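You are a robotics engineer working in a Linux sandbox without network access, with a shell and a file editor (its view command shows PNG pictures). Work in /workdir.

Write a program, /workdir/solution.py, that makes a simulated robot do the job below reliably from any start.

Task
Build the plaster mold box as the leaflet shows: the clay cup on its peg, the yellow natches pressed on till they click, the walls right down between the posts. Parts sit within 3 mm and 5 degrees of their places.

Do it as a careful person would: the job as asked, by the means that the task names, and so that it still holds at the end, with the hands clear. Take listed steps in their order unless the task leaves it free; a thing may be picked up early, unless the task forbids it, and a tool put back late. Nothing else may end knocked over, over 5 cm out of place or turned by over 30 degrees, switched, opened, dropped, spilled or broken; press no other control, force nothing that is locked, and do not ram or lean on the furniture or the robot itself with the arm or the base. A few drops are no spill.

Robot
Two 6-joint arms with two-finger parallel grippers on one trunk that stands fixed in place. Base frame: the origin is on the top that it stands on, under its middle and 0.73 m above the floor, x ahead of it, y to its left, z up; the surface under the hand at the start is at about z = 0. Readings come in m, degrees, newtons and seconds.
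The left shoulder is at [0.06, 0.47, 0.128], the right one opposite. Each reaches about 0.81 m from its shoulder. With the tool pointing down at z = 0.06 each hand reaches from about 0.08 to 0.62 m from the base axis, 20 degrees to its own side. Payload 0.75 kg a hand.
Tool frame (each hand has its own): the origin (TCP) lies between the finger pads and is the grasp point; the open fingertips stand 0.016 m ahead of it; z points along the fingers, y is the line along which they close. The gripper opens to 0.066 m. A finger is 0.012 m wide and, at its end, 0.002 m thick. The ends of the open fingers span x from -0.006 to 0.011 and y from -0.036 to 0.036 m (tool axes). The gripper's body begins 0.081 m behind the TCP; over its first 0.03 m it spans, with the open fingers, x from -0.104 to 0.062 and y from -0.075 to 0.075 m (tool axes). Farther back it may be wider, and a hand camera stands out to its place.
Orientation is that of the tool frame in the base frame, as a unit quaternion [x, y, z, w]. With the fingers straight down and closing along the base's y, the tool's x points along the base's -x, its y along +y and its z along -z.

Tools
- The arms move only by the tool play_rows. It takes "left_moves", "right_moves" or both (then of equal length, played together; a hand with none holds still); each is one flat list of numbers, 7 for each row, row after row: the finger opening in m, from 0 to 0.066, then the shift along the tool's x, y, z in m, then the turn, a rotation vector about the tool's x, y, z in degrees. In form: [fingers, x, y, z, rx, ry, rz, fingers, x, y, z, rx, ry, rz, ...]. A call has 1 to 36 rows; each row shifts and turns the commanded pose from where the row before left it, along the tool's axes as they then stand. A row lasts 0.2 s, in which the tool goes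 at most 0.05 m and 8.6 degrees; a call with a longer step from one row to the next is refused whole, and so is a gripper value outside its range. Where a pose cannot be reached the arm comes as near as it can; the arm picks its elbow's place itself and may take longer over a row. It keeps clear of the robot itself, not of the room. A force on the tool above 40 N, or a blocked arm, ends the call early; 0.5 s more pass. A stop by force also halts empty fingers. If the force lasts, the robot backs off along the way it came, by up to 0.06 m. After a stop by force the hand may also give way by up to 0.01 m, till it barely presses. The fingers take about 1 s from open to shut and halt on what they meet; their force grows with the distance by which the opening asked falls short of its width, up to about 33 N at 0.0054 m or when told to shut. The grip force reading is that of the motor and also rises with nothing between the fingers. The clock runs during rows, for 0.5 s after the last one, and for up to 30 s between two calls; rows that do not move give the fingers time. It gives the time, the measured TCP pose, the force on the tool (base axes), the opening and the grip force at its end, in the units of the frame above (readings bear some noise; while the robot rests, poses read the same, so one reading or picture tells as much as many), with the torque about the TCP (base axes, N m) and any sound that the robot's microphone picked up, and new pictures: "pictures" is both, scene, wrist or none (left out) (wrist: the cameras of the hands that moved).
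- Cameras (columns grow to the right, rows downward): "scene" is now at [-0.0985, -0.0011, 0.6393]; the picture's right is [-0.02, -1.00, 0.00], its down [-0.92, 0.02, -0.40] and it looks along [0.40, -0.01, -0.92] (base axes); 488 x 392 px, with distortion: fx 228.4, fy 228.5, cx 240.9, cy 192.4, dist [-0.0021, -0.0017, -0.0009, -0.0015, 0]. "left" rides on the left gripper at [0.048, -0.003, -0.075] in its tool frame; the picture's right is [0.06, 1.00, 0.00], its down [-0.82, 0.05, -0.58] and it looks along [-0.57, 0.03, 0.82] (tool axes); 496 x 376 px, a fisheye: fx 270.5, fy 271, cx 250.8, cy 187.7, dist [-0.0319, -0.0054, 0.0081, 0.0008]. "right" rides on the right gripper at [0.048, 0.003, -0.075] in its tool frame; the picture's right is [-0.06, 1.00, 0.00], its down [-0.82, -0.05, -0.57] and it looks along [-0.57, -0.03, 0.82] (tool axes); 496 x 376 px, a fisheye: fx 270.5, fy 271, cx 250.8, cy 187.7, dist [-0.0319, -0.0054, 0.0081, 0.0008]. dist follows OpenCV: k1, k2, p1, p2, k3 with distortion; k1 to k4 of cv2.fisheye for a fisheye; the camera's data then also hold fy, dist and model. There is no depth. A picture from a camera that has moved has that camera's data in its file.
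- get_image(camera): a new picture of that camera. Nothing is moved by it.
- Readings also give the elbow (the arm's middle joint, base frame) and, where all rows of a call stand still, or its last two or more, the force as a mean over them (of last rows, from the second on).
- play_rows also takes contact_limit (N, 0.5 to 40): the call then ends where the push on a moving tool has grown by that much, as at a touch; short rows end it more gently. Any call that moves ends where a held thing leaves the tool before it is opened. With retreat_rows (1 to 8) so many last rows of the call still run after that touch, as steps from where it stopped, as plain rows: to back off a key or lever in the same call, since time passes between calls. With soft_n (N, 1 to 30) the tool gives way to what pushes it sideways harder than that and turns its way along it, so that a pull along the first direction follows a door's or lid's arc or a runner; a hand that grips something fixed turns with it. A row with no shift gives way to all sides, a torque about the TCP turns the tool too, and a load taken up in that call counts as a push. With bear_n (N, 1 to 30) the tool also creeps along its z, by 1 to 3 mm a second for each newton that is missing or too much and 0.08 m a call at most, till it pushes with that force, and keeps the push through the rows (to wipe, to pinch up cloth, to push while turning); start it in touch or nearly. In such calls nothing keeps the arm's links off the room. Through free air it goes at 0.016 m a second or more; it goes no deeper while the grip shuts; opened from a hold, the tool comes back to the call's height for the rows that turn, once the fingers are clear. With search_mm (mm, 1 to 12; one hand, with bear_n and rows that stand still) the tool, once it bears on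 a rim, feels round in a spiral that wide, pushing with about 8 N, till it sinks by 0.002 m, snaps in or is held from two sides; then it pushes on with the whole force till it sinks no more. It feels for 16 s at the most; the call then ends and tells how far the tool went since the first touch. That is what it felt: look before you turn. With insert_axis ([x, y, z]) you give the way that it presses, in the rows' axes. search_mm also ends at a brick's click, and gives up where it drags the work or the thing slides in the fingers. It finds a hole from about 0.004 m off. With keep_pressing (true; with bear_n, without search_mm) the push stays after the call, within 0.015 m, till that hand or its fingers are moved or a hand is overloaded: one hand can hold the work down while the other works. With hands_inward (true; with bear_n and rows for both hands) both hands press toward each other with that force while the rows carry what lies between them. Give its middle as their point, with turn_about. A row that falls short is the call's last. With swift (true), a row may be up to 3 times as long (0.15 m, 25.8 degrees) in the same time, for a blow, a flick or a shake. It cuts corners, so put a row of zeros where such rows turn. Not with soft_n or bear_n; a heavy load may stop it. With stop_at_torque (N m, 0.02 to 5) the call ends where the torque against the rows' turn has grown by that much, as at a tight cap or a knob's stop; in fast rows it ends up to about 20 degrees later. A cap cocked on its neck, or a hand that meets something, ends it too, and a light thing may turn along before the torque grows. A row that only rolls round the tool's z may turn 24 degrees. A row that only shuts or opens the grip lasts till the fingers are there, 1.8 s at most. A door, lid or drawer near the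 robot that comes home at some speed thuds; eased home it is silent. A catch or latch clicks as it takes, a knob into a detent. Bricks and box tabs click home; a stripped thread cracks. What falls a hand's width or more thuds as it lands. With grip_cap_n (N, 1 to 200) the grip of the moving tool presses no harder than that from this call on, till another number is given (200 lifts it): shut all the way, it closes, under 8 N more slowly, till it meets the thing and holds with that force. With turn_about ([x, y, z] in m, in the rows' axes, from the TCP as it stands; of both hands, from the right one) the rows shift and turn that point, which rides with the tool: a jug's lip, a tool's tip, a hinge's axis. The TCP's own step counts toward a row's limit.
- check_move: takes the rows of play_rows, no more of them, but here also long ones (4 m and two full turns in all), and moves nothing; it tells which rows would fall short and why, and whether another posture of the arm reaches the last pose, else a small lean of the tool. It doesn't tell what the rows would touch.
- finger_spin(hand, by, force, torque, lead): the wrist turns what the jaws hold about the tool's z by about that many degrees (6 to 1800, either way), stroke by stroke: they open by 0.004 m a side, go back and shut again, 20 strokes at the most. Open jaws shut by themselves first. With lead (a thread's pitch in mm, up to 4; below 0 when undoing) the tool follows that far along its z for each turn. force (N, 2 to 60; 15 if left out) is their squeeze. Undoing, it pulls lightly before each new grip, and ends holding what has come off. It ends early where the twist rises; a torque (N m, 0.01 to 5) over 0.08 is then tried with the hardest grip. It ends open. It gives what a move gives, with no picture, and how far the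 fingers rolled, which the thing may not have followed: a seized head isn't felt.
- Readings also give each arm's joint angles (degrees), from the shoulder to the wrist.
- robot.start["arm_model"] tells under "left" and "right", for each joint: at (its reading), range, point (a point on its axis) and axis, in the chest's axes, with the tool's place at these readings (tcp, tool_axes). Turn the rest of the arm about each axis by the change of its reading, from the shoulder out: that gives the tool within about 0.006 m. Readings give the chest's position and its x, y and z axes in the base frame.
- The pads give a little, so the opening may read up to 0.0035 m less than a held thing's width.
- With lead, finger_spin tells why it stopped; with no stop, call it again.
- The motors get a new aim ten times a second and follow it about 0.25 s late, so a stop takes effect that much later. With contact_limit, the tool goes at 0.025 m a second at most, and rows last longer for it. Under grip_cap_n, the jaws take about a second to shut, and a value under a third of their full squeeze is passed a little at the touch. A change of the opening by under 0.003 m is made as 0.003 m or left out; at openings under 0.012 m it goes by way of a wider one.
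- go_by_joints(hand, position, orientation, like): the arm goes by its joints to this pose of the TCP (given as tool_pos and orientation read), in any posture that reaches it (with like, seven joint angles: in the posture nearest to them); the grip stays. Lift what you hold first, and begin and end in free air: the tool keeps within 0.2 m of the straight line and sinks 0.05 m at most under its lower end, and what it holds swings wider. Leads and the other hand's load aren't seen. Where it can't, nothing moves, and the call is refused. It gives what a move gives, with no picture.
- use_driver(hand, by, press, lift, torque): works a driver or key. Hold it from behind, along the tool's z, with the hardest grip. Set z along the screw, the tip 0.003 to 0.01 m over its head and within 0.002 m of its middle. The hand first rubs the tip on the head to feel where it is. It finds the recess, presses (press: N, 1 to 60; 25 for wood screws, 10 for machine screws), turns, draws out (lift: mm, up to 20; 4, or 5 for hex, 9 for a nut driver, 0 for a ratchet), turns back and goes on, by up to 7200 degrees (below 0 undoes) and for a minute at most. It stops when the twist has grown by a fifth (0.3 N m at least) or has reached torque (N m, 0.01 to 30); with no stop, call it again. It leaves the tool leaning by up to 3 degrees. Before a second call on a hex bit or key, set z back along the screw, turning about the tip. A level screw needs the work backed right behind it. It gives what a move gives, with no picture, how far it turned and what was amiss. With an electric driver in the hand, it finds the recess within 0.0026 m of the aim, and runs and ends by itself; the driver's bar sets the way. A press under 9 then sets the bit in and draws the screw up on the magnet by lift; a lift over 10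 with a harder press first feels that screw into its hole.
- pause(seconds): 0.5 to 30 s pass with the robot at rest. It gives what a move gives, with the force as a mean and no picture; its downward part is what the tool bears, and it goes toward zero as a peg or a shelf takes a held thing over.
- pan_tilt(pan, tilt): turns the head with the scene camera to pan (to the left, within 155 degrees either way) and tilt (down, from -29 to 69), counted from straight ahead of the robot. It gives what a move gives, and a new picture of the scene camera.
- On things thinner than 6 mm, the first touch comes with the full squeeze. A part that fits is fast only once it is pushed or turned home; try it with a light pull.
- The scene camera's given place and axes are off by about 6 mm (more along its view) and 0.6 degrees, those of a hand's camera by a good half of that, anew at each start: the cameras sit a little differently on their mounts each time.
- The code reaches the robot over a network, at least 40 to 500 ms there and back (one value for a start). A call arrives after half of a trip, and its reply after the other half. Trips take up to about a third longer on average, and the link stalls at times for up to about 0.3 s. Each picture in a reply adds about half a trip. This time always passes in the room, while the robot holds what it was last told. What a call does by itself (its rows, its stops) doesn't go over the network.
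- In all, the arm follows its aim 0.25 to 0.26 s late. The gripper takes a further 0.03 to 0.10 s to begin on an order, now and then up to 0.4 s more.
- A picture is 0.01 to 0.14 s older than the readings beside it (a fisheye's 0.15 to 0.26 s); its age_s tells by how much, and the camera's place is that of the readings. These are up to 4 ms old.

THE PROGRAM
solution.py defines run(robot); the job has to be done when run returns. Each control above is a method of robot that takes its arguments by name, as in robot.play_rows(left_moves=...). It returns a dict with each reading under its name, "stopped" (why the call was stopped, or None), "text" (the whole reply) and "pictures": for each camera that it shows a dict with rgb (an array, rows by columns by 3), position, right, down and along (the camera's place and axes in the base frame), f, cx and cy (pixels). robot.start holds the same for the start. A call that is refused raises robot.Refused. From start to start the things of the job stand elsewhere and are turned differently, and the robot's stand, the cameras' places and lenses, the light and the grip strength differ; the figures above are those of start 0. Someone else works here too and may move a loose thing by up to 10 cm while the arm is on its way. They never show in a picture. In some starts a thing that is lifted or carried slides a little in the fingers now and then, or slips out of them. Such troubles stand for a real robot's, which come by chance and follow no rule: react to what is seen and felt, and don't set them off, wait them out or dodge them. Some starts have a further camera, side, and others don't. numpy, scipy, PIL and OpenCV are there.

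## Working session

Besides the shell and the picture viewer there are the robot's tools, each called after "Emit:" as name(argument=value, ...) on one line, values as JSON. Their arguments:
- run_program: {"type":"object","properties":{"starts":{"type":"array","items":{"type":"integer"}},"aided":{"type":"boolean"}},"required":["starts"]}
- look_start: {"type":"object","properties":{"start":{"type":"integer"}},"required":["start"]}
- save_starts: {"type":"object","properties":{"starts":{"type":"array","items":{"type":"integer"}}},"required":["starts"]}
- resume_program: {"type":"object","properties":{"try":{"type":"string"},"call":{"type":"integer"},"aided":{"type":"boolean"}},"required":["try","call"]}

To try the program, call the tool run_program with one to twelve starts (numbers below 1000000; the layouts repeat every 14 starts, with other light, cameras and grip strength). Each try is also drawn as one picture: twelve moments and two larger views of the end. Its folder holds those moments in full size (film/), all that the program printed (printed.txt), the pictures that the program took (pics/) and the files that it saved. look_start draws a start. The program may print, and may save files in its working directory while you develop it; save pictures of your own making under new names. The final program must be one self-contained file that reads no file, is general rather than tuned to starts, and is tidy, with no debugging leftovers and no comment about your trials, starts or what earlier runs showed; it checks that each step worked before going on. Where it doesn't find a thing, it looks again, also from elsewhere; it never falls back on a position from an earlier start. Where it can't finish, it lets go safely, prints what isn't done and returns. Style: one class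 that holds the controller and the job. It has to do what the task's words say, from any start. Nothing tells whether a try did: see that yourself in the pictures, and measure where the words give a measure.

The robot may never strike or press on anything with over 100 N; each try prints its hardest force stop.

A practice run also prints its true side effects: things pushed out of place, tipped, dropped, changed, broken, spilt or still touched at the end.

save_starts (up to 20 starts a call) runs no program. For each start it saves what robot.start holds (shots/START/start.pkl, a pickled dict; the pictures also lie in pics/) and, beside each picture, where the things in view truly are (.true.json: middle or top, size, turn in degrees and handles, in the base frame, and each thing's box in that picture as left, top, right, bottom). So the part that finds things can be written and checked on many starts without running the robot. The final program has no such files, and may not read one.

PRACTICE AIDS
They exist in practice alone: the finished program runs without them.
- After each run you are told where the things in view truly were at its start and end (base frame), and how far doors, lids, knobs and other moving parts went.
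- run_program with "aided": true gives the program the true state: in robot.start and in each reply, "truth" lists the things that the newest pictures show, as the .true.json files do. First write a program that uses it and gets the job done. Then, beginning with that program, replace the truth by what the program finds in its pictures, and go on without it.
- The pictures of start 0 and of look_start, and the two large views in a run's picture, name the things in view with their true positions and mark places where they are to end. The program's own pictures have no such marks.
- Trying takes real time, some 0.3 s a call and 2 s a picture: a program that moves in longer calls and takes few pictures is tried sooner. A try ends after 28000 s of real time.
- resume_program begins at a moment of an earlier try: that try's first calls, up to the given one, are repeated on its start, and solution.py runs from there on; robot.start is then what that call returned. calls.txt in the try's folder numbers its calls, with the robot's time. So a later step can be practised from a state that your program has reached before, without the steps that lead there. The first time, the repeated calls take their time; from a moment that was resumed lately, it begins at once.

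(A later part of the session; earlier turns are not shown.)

Emit:
run_program(starts=[0], aided=true)

```text
start 0: the program ran to its end; ended at 51 s after 20 calls; force stops 0; side effects: none; picture: runs/002_start0/film.png
truly, at the start (base frame, m): clay cup model middle [0.124, 0.169, 0.027], turned -74.0 degrees; corner post middle [0.254, 0.139, 0.049], turned -51.0 degrees; corner post middle [0.203, 0.127, 0.049], turned -87.0 degrees; corner post middle [0.243, 0.249, 0.049], turned -60.0 degrees; corner post middle [0.204, 0.299, 0.049], turned -111.0 degrees; cottle wall middle [0.148, -0.192, 0.05], turned 0.0 degrees; cottle wall middle [0.148, -0.238, 0.05], turned 0.0 degrees; cottle wall middle [0.148, -0.284, 0.05], turned 0.0 degrees; cottle wall middle [0.148, -0.33, 0.05], turned 0.0 degrees; yellow natch middle [0.047, 0.253, 0.01], turned 85.0 degrees; yellow natch middle [0.148, 0.236, 0.01], turned 90.0 degrees; yellow natch middle [0.08, 0.313, 0.01], turned 88.0 degrees; totem leaflet middle [0.275, -0.751, 0.133], turned 0.0 degrees; wall rack middle [0.148, -0.261, 0.012], turned -90.0 degrees; glaze jar middle [0.645, -0.72, 0.053], turned 14.0 degrees; mold box leaflet middle [0.396, -0.089, 0.133], turned -88.0 degrees
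truly, at the end (base frame, m): clay cup model middle [0.124, 0.169, 0.027], turned -74.0 degrees; corner post middle [0.254, 0.139, 0.049], turned -51.0 degrees; corner post middle [0.203, 0.127, 0.049], turned -87.0 degrees; corner post middle [0.243, 0.249, 0.049], turned -60.0 degrees; corner post middle [0.204, 0.299, 0.049], turned -111.0 degrees; cottle wall middle [0.148, -0.192, 0.05], turned 0.0 degrees; cottle wall middle [0.148, -0.238, 0.05], turned 0.0 degrees; cottle wall middle [0.148, -0.284, 0.05], turned 0.0 degrees; cottle wall middle [0.148, -0.33, 0.05], turned 0.0 degrees; yellow natch middle [0.047, 0.253, 0.01], turned 85.0 degrees; yellow natch middle [0.148, 0.236, 0.01], turned 90.0 degrees; yellow natch middle [0.08, 0.313, 0.01], turned 88.0 degrees; mold board middle [0.174, -0.017, 0.02], turned -90.0 degrees; mold box leaflet middle [0.396, -0.089, 0.133], turned -88.0 degrees; wall rack middle [0.148, -0.261, 0.012], turned -90.0 degrees
 0.0007 -0.0022 -0.0076] [-1.7187 -0.4583  0.1146] None [0.3, 0.6, -5.6] [72.8, -11.6, 0.0, 109.7, -0.9, 83.4, 72.7] 46.4
right [0.17 0.   0.2 ] err [ 0.0018 -0.002  -0.0051] [-1.2155 -0.7293 -0.3241] None [-2.1, -11.7, -3.7] [77.0, 26.1, 0.0, 59.4, -1.0, 95.5, -12.9] 50.1
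{'stopped': None, 'text': 'every row is in reach', 'every row is in reach': '', 'truth': [{'name': 'clay cup model', 'centre': [0.124, 0.169, 0.027], 'size': [0.054, 0.054, 0.053], 'yaw': -74.0, 'tilt': 0, 'foot_top_z': [0.0, 0.053]}, {'name': 'corner post', 'centre': [0.254, 0.139, 0.049], 'size': [0.024, 0.024, 0.098], 'yaw': -51.0, 'tilt': 0, 'foot_top_z': [0.0, 0.098]}, {'name': 'corner post', 'centre': [0.203, 0.127, 0.049], 'size': [0.024, 0.024, 0.098], 'yaw': -87.0, 'tilt': 0, 'foot_top_z': [0.0, 0.098]}, {'name': 'corner post', 'centre': [0.243, 0.249, 0.049], 'size': [0.024, 0.024, 0.098], 'yaw': -60.0, 'tilt': 0, 'foot_top_z': [0.0, 0.098]}, {'name': 'corner post', 'centre': [0.204, 0.299, 0.049], 'size': [0.024, 0.024, 0.098], 'yaw': -111.0, 'tilt': 0, 'foot_top_z': [0.0, 0.098]}, {'name': 'cottle wall', 'centre': [0.148, -0.192, 0.05], 'size': [0.127, 0.006, 0.076], 'yaw': 0.0, 'tilt': 0, 'foot_top_z': [0.012, 0.088]}, {'name': 'cottle wall', 'centre': [0.148, -0.238, 0.05], 'size': [0.127, 0.006, 0.076], 'yaw': 0.0, 'tilt': 0, 'foot_top_z': [0.012, 0.088]}, {'name': 'cottle wall', 'centre': [0.148, -0.284, 0.05], 'size': [0.127, 0.006, 0.076], 'yaw': 0.0, 'tilt': 0, 'foot_top_z': [0.012, 0.088]}, {'name': 'cottle wall', 'centre': [0.148, -0.33, 0.05], 'size': [0.127, 0.006, 0.076], 'yaw': 0.0, 'tilt': 0, 'foot_top_z': [0.012, 0.088]}, {'name': 'yellow natch', 'centre': [0.047, 0.253, 0.01], 'size': [0.022, 0.022, 0.02], 'yaw': 85.0, 'tilt': 0, 'foot_top_z': [0.0, 0.02]}, {'name': 'yellow natch', 'centre': [0.148, 0.236, 0.01], 'size': [0.022, 0.022, 0.02], 'yaw': 90.0, 'tilt': 0, 'foot_top_z': [0.0, 0.02]}, {'name': 'yellow natch', 'centre': [0.08, 0.313, 0.01], 'size': [0.022, 0.022, 0.02], 'yaw': 88.0, 'tilt': 0, 'foot_top_z': [0.0, 0.02]}, {'name': 'mold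 board', 'centre': [0.174, -0.017, 0.02], 'size': [0.2, 0.2, 0.04], 'yaw': -90.0, 'tilt': 0, 'foot_top_z': [0.0, 0.04]}, {'name': 'mold box leaflet', 'centre': [0.396, -0.089, 0.133], 'size': [0.42, 0.193, 0.265], 'yaw': -88.0, 'tilt': 0, 'foot_top_z': [0.0, 0.265]}, {'name': 'wall rack', 'centre': [0.148, -0.261, 0.012], 'size': [0.198, 0.11, 0.024], 'yaw': -90.0, 'tilt': 0, 'foot_top_z': [0.0, 0.024]}], 'pictures': {}}
```

```bash
cd /workdir; ls runs/002_start0 runs/002_start0/*/ | head -90; cut -c1-260 runs/002_start0/printed.txt | head -60; cat runs/002_start0/calls.txt | cut -c1-150 | head -5
```

```text
runs/002_start0:
calls.txt
film
film.png
log.pkl
pics
printed.txt
solution.py

runs/002_start0/film/:
00_0s.png
01_5s.png
02_12s.png
03_12s.png
04_17s.png
05_24s.png
06_31s.png
07_38s.png
08_44s.png
09_44s.png
10_50s.png
11_51s.png

runs/002_start0/pics/:
000_left.json
000_left.png
000_right.json
000_right.png
000_scene.json
000_scene.png
001_left.json
001_left.png
002_left.json
002_left.png
004_left.json
004_left.png
005_left.json
005_left.png
006_left.json
006_left.png
008_left.json
008_left.png
009_left.json
009_left.png
011_left.json
011_left.png
012_left.json
012_left.png
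013_left.json
013_left.png
015_left.json
015_left.png
016_left.json
016_left.png
020_right.json
020_right.png
022_right.json
022_right.png
023_right.json
023_right.png
026_right.json
026_right.png
/workdir/runs/002_start0 ['.link', 'solution.py', 'printed.txt', 'pics'] 3.13.15 (main, Aug  5 2026, 12:25:43) [GCC 15.3.0] ['Refused', 'start']
left [0.25 0.3  0.25] err [ 0.0025 -0.001  -0.001 ] [ 0.3615 -0.0257  0.6948] None [5.6, -5.2, 2.6] [41.8, -19.0, 0.0, 105.6, -0.3, 93.6, -2.6] 2.3
time_s: 2.3
left_tool_pos: [0.2525, 0.299, 0.249]
left_orientation: [0.377, 0.926, 0.003, -0.001]
left_contact_force: [5.6, -5.2, 2.6]
left_mean force: [5.58, -4.67, 2.89]
left_moment: [-0.23, -0.12, 0.04]
left_width: 0.066
left_gripper_force: 0.1
left_joint angles: [41.8, -19.0, 0.0, 105.6, -0.3, 93.6, -2.6]
left_elbow: [0.0289, 0.497, 0.4313]
right_tool_pos: [0.3955, -0.4704, 0.2032]
right_orientation: [0.002, 1.0, -0.001, -0.007]
right_contact_force: [1.8, -0.9, 1.3]
right_mean force: [1.29, 0.17, 1.21]
right_moment: [0.02, 0.14, -0.02]
right_width: 0.066
right_gripper_force: 0.0
right_joint angles: [0.0, -3.8, 0.0, 99.2, -0.1, 85.4, 0.1]
right_elbow: [0.1002, -0.47, 0.431]
left joints allow a turn about the tool's z of: [170.0, -170.0]
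chest position: [-0.0, 0.0, 0.1281]
chest axes: [[1.0, 0.0, 0.0], [0.0, 1.0, 0.0], [0.0, 0.0, 1.0]]
head pan, tilt: [-1.0, 66.3]
dict_keys(['stopped', 'text', 'time_s', 'left_tool_pos', 'left_orientation', 'left_contact_force', 'left_mean force', 'left_moment', 'left_width', 'left_gripper_force', 'left_joint angles', 'left_elbow', 'right_tool_pos', 'right_orientation', 'right_contact_fo
[{'name': 'clay cup model', 'centre': [0.124, 0.169, 0.027], 'size': [0.054, 0.054, 0.053], 'yaw': -74.0, 'tilt': 0, 'foot_top_z': [0.0, 0.053]}, {'name': 'corner post', 'centre': [0.254, 0.139, 0.049], 'size': [0.024, 0.024, 0.098], 'yaw': -51.0, 'tilt': 0, '
left [0.16 0.25 0.25] err [-0.001   0.0017 -0.0007] [ 0.1098 -0.122   0.2252] None [-1.5, 5.5, -4.0] [71.1, -10.6, 0.0, 100.0, -6.9, 109.5, -20.0] 5.1
left [0.17 0.1  0.22] err [ 0.0019  0.0023 -0.0018] [ 0.5227 -0.5068  0.0752] None [-2.5, 12.8, -4.8] [75.9, 18.5, 0.0, 69.3, -5.8, 112.0, -15.2] 7.7
left [0.17 0.   0.16] err [ 0.002   0.0034 -0.0019] [ 1.0535 -0.4052 -0.    ] None [-2.1, 7.6, -0.6] [76.8, 25.6, 0.0, 67.3, -0.7, 88.0, -13.2] 9.8
left [0.17 0.   0.1 ] err [0.002  0.0014 0.0009] [ 0.3242 -0.6483 -0.1621] None [1.0, -2.1, 3.9] [76.8, 27.2, 0.0, 75.7, -0.6, 77.3, -13.2] 11.6
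left [0.17 0.   0.2 ] err [ 0.0023  0.0007 -0.012 ] [ 1.8067 -0.1284 -0.0282] None [-1.1, 4.1, -5.6] [76.8, 26.9, 0.0, 59.4, -0.5, 95.4, 31.6] 14.2
left [ 0.2  -0.05  0.2 ] err [ 0.0015  0.0012 -0.0026] [ 0.8253 -0.2877 -0.1225] None [-2.9, 19.7, -7.3] [80.4, 39.6, 0.0, 37.2, -15.5, 101.0, 76.8] 16.8
left [0.2  0.13 0.2 ] err [ 0.0022 -0.0032 -0.0037] [ 1.1459 -0.3438  0.1146] None [3.2, -10.9, 2.6] [67.9, 3.2, 0.0, 92.2, -0.7, 85.6, 68.0] 19.4
left [0.203 0.127 0.13 ] err [ 0.0005 -0.0002  0.0017] [ 0.2292 -0.6875  0.    ] None [0.0, -0.5, 4.3] [67.7, 5.0, 0.0, 102.4, -0.7, 72.5, 67.8] 21.4
left [0.124 0.169 0.15 ] err [ 0.0026  0.     -0.0025] [ 0.6372 -0.5002  0.4108] None [2.6, -9.3, 1.5] [78.0, -7.0, 0.0, 113.6, -0.7, 73.9, 18.5] 24.5
left [0.08 0.26 0.15] err [ 0.0023 -0.002   0.    ] [ 0.081  -0.5673  0.6483] None [2.4, -7.3, 1.5] [84.5, -25.8, 0.0, 130.2, -0.6, 75.7, -4.7] 26.6
left [0.047 0.253 0.06 ] err [ 0.0042 -0.0009  0.0025] [ 0.081  -0.4052  0.1621] None [1.4, -2.3, 5.6] [92.7, -16.7, 0.0, 141.3, -0.5, 55.4, 3.2] 28.8
left [0.047 0.253 0.2  ] err [ 0.002   0.0022 -0.0063] [ 1.0535 -0.7293  0.1621] None [0.4, -0.6, -4.6] [93.4, -26.3, 0.0, 122.0, -0.6, 85.4, 3.7] 31.2
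left [0.3  0.4  0.25] err [-0.001   0.0024 -0.0009] [ 0.1146  0.1146 -0.2292] None [-4.5, 0.5, -4.7] [15.8, -20.7, 0.0, 107.0, -0.1, 93.9, 15.6] 34.9
right [ 0.2  -0.28  0.25] err [-0.0005 -0.0014 -0.0044] [-0.9349 -0.1391  0.178 ] None [-0.2, -1.9, -5.5] [54.1, -23.0, 0.0, 109.6, -0.7, 94.1, 8.8] 38.1
right [ 0.148 -0.24   0.2  ] err [ 0.0008 -0.0011  0.0003] [-0.0659 -0.6744 -0.2665] None [-0.5, -0.5, 2.8] [71.8, -14.9, 0.0, 111.9, -3.8, 92.5, -17.8] 40.7
right [ 0.148 -0.192  0.13 ] err [ 0.0021 -0.0012  0.0003] [-0.3438 -0.9167  0.2292] None [0.6, 1.3, 3.7] [72.6, -9.4, 0.0, 119.6, -0.9, 69.8, 72.7] 44.5
right [ 0.148 -0.192  0.2  ] err [ 0.0007 -0.0022 -0.0076] [-1.7187 -0.4583  0.1146] None [0.3, 0.6, -5.6] [72.8, -11.6, 0.0, 109.7, -0.9, 83.4, 72.7] 46.4
right [0.17 0.   0.2 ] err [ 0.0018 -0.002  -0.0051] [-1.2155 -0.7293 -0.3241] None [-2.1, -11.7, -3.7] [77.0, 26.1, 0.0, 59.4, -1.0, 95.5, -12.9] 50.1
{'stopped': None, 'text': 'every row is in reach', 'every row is in reach': '', 'truth': [{'name': 'clay cup model', 'centre': [0.124, 0.169, 0.027], 'size': [0.054, 0.054, 0.053], 'yaw': -74.0, 'tilt': 0, 'foot_top_z': [0.0, 0.053]}, {'name': 'corner post', '
1 2.3 s play_rows
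2 5.1 s play_rows
3 7.7 s play_rows
4 9.8 s play_rows
5 11.6 s play_rows
```

```bash
cd /workdir; cat > mont.py <<'EOF'
import sys,glob,os
from PIL import Image,ImageDraw
def mont(files,out,cols=3,scale=1.0,crop=None,labels=None):
    ims=[Image.open(f).convert('RGB') if isinstance(f,str) else Image.fromarray(f) for f in files]
    if crop: ims=[i.crop(crop) for i in ims]
    if scale!=1: ims=[i.resize((int(i.width*scale),int(i.height*scale)),Image.LANCZOS) for i in ims]
    W=max(i.width for i in ims);H=max(i.height for i in ims)
    m=Image.new('RGB',(W*cols,H*((len(ims)+cols-1)//cols)))
    for j,im in enumerate(ims):
        lab=labels[j] if labels else (os.path.basename(files[j])[:-4] if isinstance(files[j],str) else str(j))
        ImageDraw.Draw(im).text((3,im.height-12),lab,fill=(255,255,0))
        m.paste(im,((j%cols)*W,(j//cols)*H))
    m.save(out)
if __name__=='__main__':
    mont(sys.argv[3:],sys.argv[1],int(sys.argv[2]))
EOF
python3 mont.py v/a.png 4 $(ls runs/002_start0/pics/0*.png | grep -v 000_)
```

```text
(no output)
```

View /workdir/v/a.png

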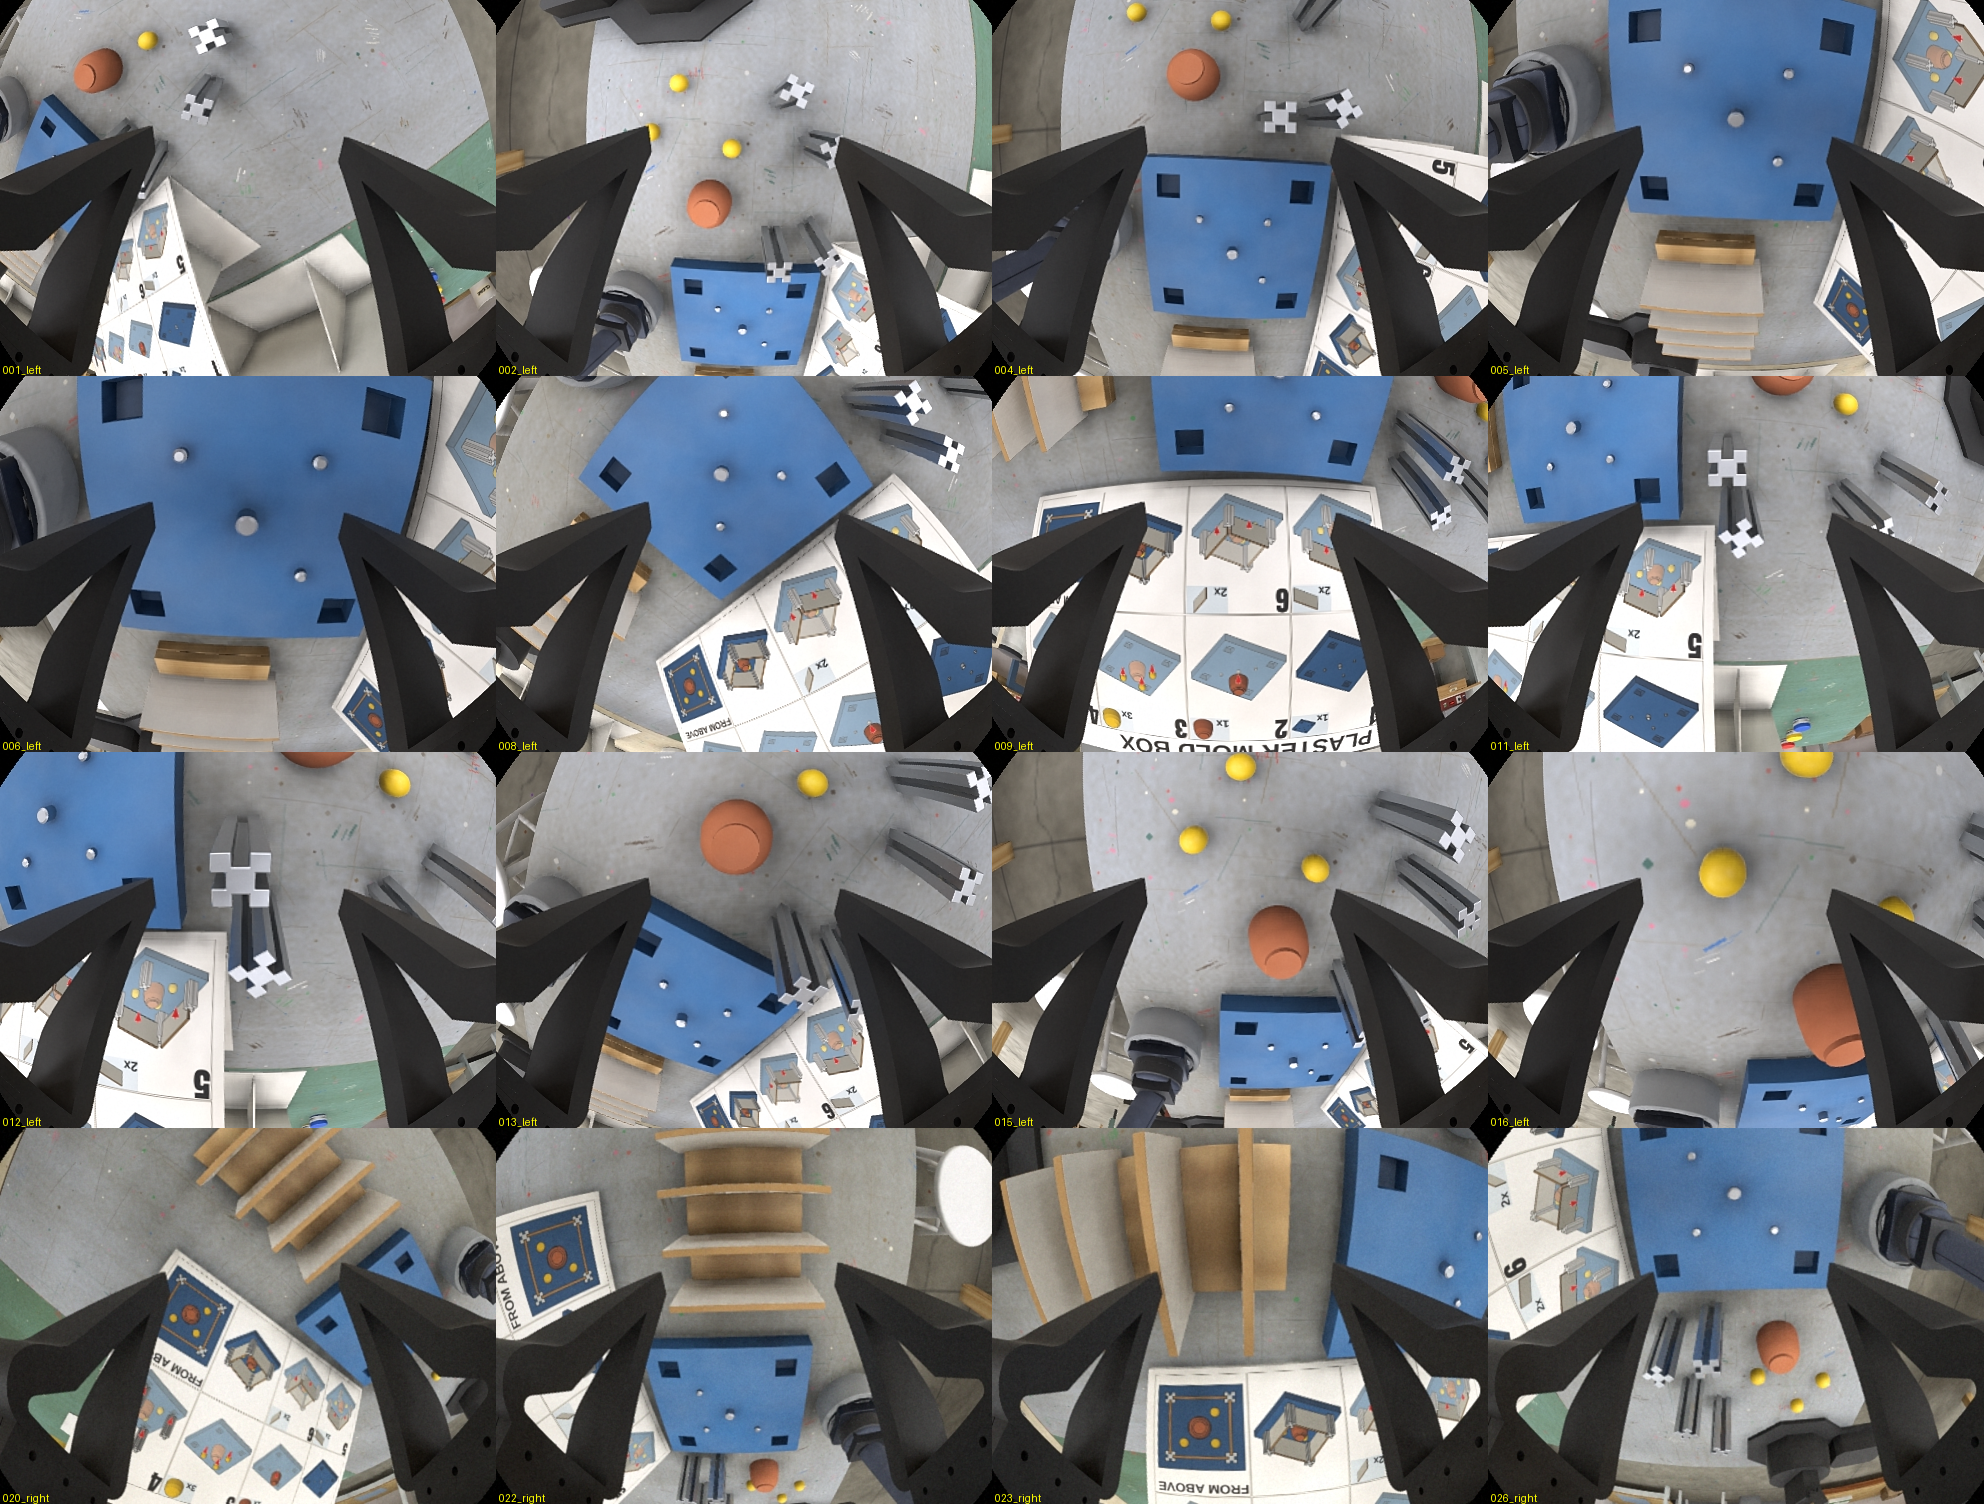

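```bash
cd /workdir; python3 -c "
from PIL import Image
P='runs/002_start0/pics/'
m=Image.new('RGB',(1600,1200))
m.paste(Image.open(P+'012_left.png').crop((180,50,320,260)).resize((560,840),Image.BICUBIC),(0,0))
m.paste(Image.open(P+'006_left.png').crop((70,0,430,270)).resize((1040,780),Image.BICUBIC),(560,0))
m.paste(Image.open(P+'009_left.png').rotate(180).crop((100,0,400,280)).resize((450,420),Image.BICUBIC),(560,780))
m.paste(Image.open(P+'023_right.png').rotate(180).crop((120,0,350,150)).resize((590,385),Image.BICUBIC),(1010,780))
m.paste(Image.open(P+'012_left.png').rotate(180).crop((260,40,420,200)).resize((360,360),Image.BICUBIC),(0,840))
m.save('v/a.png')
"
```

```text
(no output)
```

View /workdir/v/a.png

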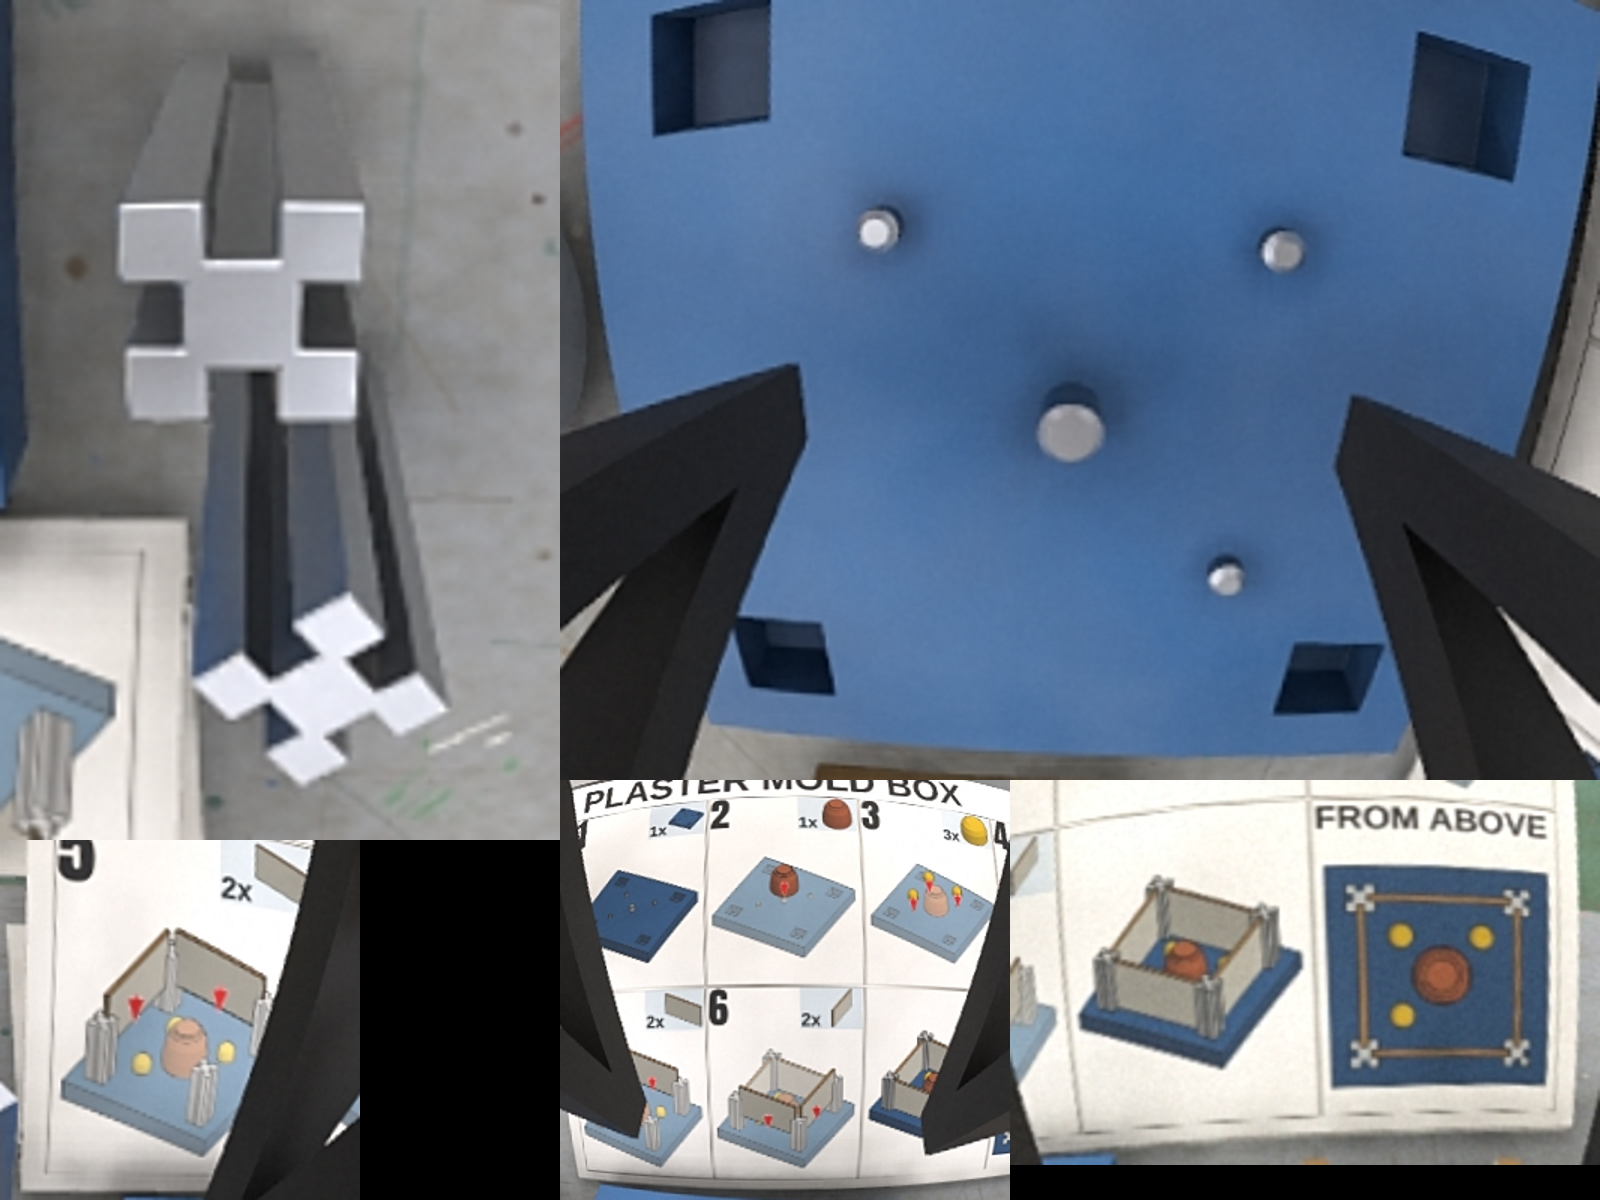

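View /workdir/runs/002_start0/film.png

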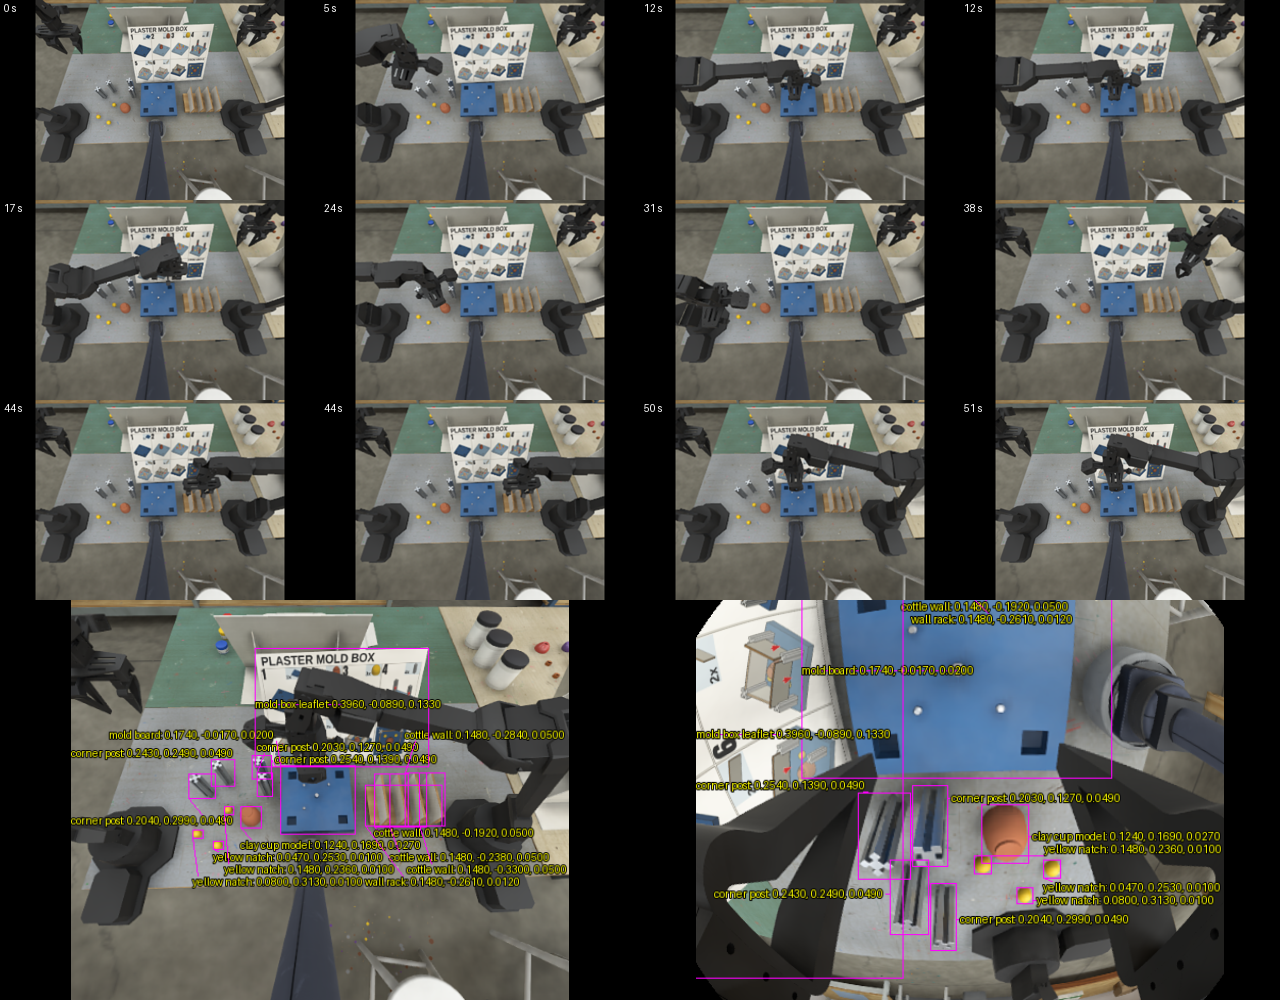

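```bash
cd /workdir
cat > xlib.py <<'EOF'
import numpy as np, pickle, os, sys, time
from scipy.spatial.transform import Rotation as Rot
np.set_printoptions(precision=4,suppress=True,linewidth=200)
def down(yaw, pitch=0.0, roll=0.0):
    return Rot.from_euler('z',yaw,degrees=True)*Rot.from_euler('y',-pitch,degrees=True)*Rot.from_euler('x',roll,degrees=True)*Rot.from_quat([0,1,0,0])
class X:
    def __init__(s,robot):
        s.r=robot; s.last=robot.start; s.log=[robot.start]
        s.cmd={h:(np.array(s.last[h+'_tool_pos']),Rot.from_quat(s.last[h+'_orientation'])) for h in('left','right')}
    def go(s,h,p,R,w=0.066,pic=None,step=0.03,hold=2,quiet=False,**kw):
        p0,R0=s.cmd[h]; p=np.array(p,float)
        rv=(R0.inv()*R).as_rotvec()
        n=int(max(1,np.ceil(np.linalg.norm(p-p0)/step),np.ceil(np.degrees(np.linalg.norm(rv))/8)))
        rows=[]
        for i in range(n):
            Ri=R0*Rot.from_rotvec(rv*i/n)
            rows+= [w,*Ri.inv().apply((p-p0)/n),*np.degrees(rv/n)]
        rows+=[w,0,0,0,0,0,0]*hold
        kw[h+'_moves']=[float(x) for x in rows]
        if pic: kw['pictures']=pic
        o=s.r.play_rows(**kw); s.last=o; o['cmd']=(h,p,R.as_matrix(),w); s.log.append(o); s.cmd[h]=(p,R)
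        e=np.degrees((Rot.from_quat(o[h+'_orientation'])*R.inv()).as_rotvec())
        if not quiet: print(h,p,'err',np.array(o[h+'_tool_pos'])-p,e,o['stopped'],o[h+'_contact_force'],o[h+'_joint angles'],o['time_s'])
        return o
    def save(s): pickle.dump(s.log,open('log.pkl','wb'))
EOF
cat xlib.py > solution.py; cat >> solution.py <<'EOF'
def run(robot):
    x=X(robot); rng=np.random.default_rng(int(robot.start['left_tool_pos'][0]*1e4))
    p=x.cmd['right'][0]
    x.go('right',[p[0]-0.03,p[1],0.28],down(0)); x.go('right',[0.3,-0.42,0.28],down(20))
    for h,sg in(('left',1),('right',-1)):
        x.go(h,[0.2,0.3*sg,0.27],down(-60*sg))
        for w in (0.05,0.035,0.02,0.006,0.0,0.066): x.go(h,[0.2,0.3*sg,0.27],down(-60*sg),w=w,pic='wrist',hold=5)
        x.go(h,[0.17,0.1*sg,0.22],down(-90*sg))
        for i in range(36):
            yaw=-90*sg+rng.uniform(-85,85) if i%2 else -90*sg+rng.uniform(-20,20)
            pitch=rng.uniform(-25,5); roll=rng.uniform(-10,10)
            p=np.array([rng.uniform(0.14,0.21),rng.uniform(-0.06,0.08)*sg,rng.uniform(0.13,0.2)])
            if i%6==4: p=np.array([rng.uniform(0.1,0.22),rng.uniform(0.15,0.24)*sg,rng.uniform(0.16,0.24)]); pitch=rng.uniform(-5,10);yaw=-90*sg+rng.uniform(-10,10)
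            if abs(yaw)>120: p[0]=max(p[0],0.18)
            x.go(h,p,down(yaw,pitch,roll),pic='wrist')
        x.go(h,[0.17,0.1*sg,0.24],down(-90*sg))
        x.go(h,[0.25,0.38*sg,0.27],down(-30*sg))
    x.save()
EOF
```

```text
(no output)
```

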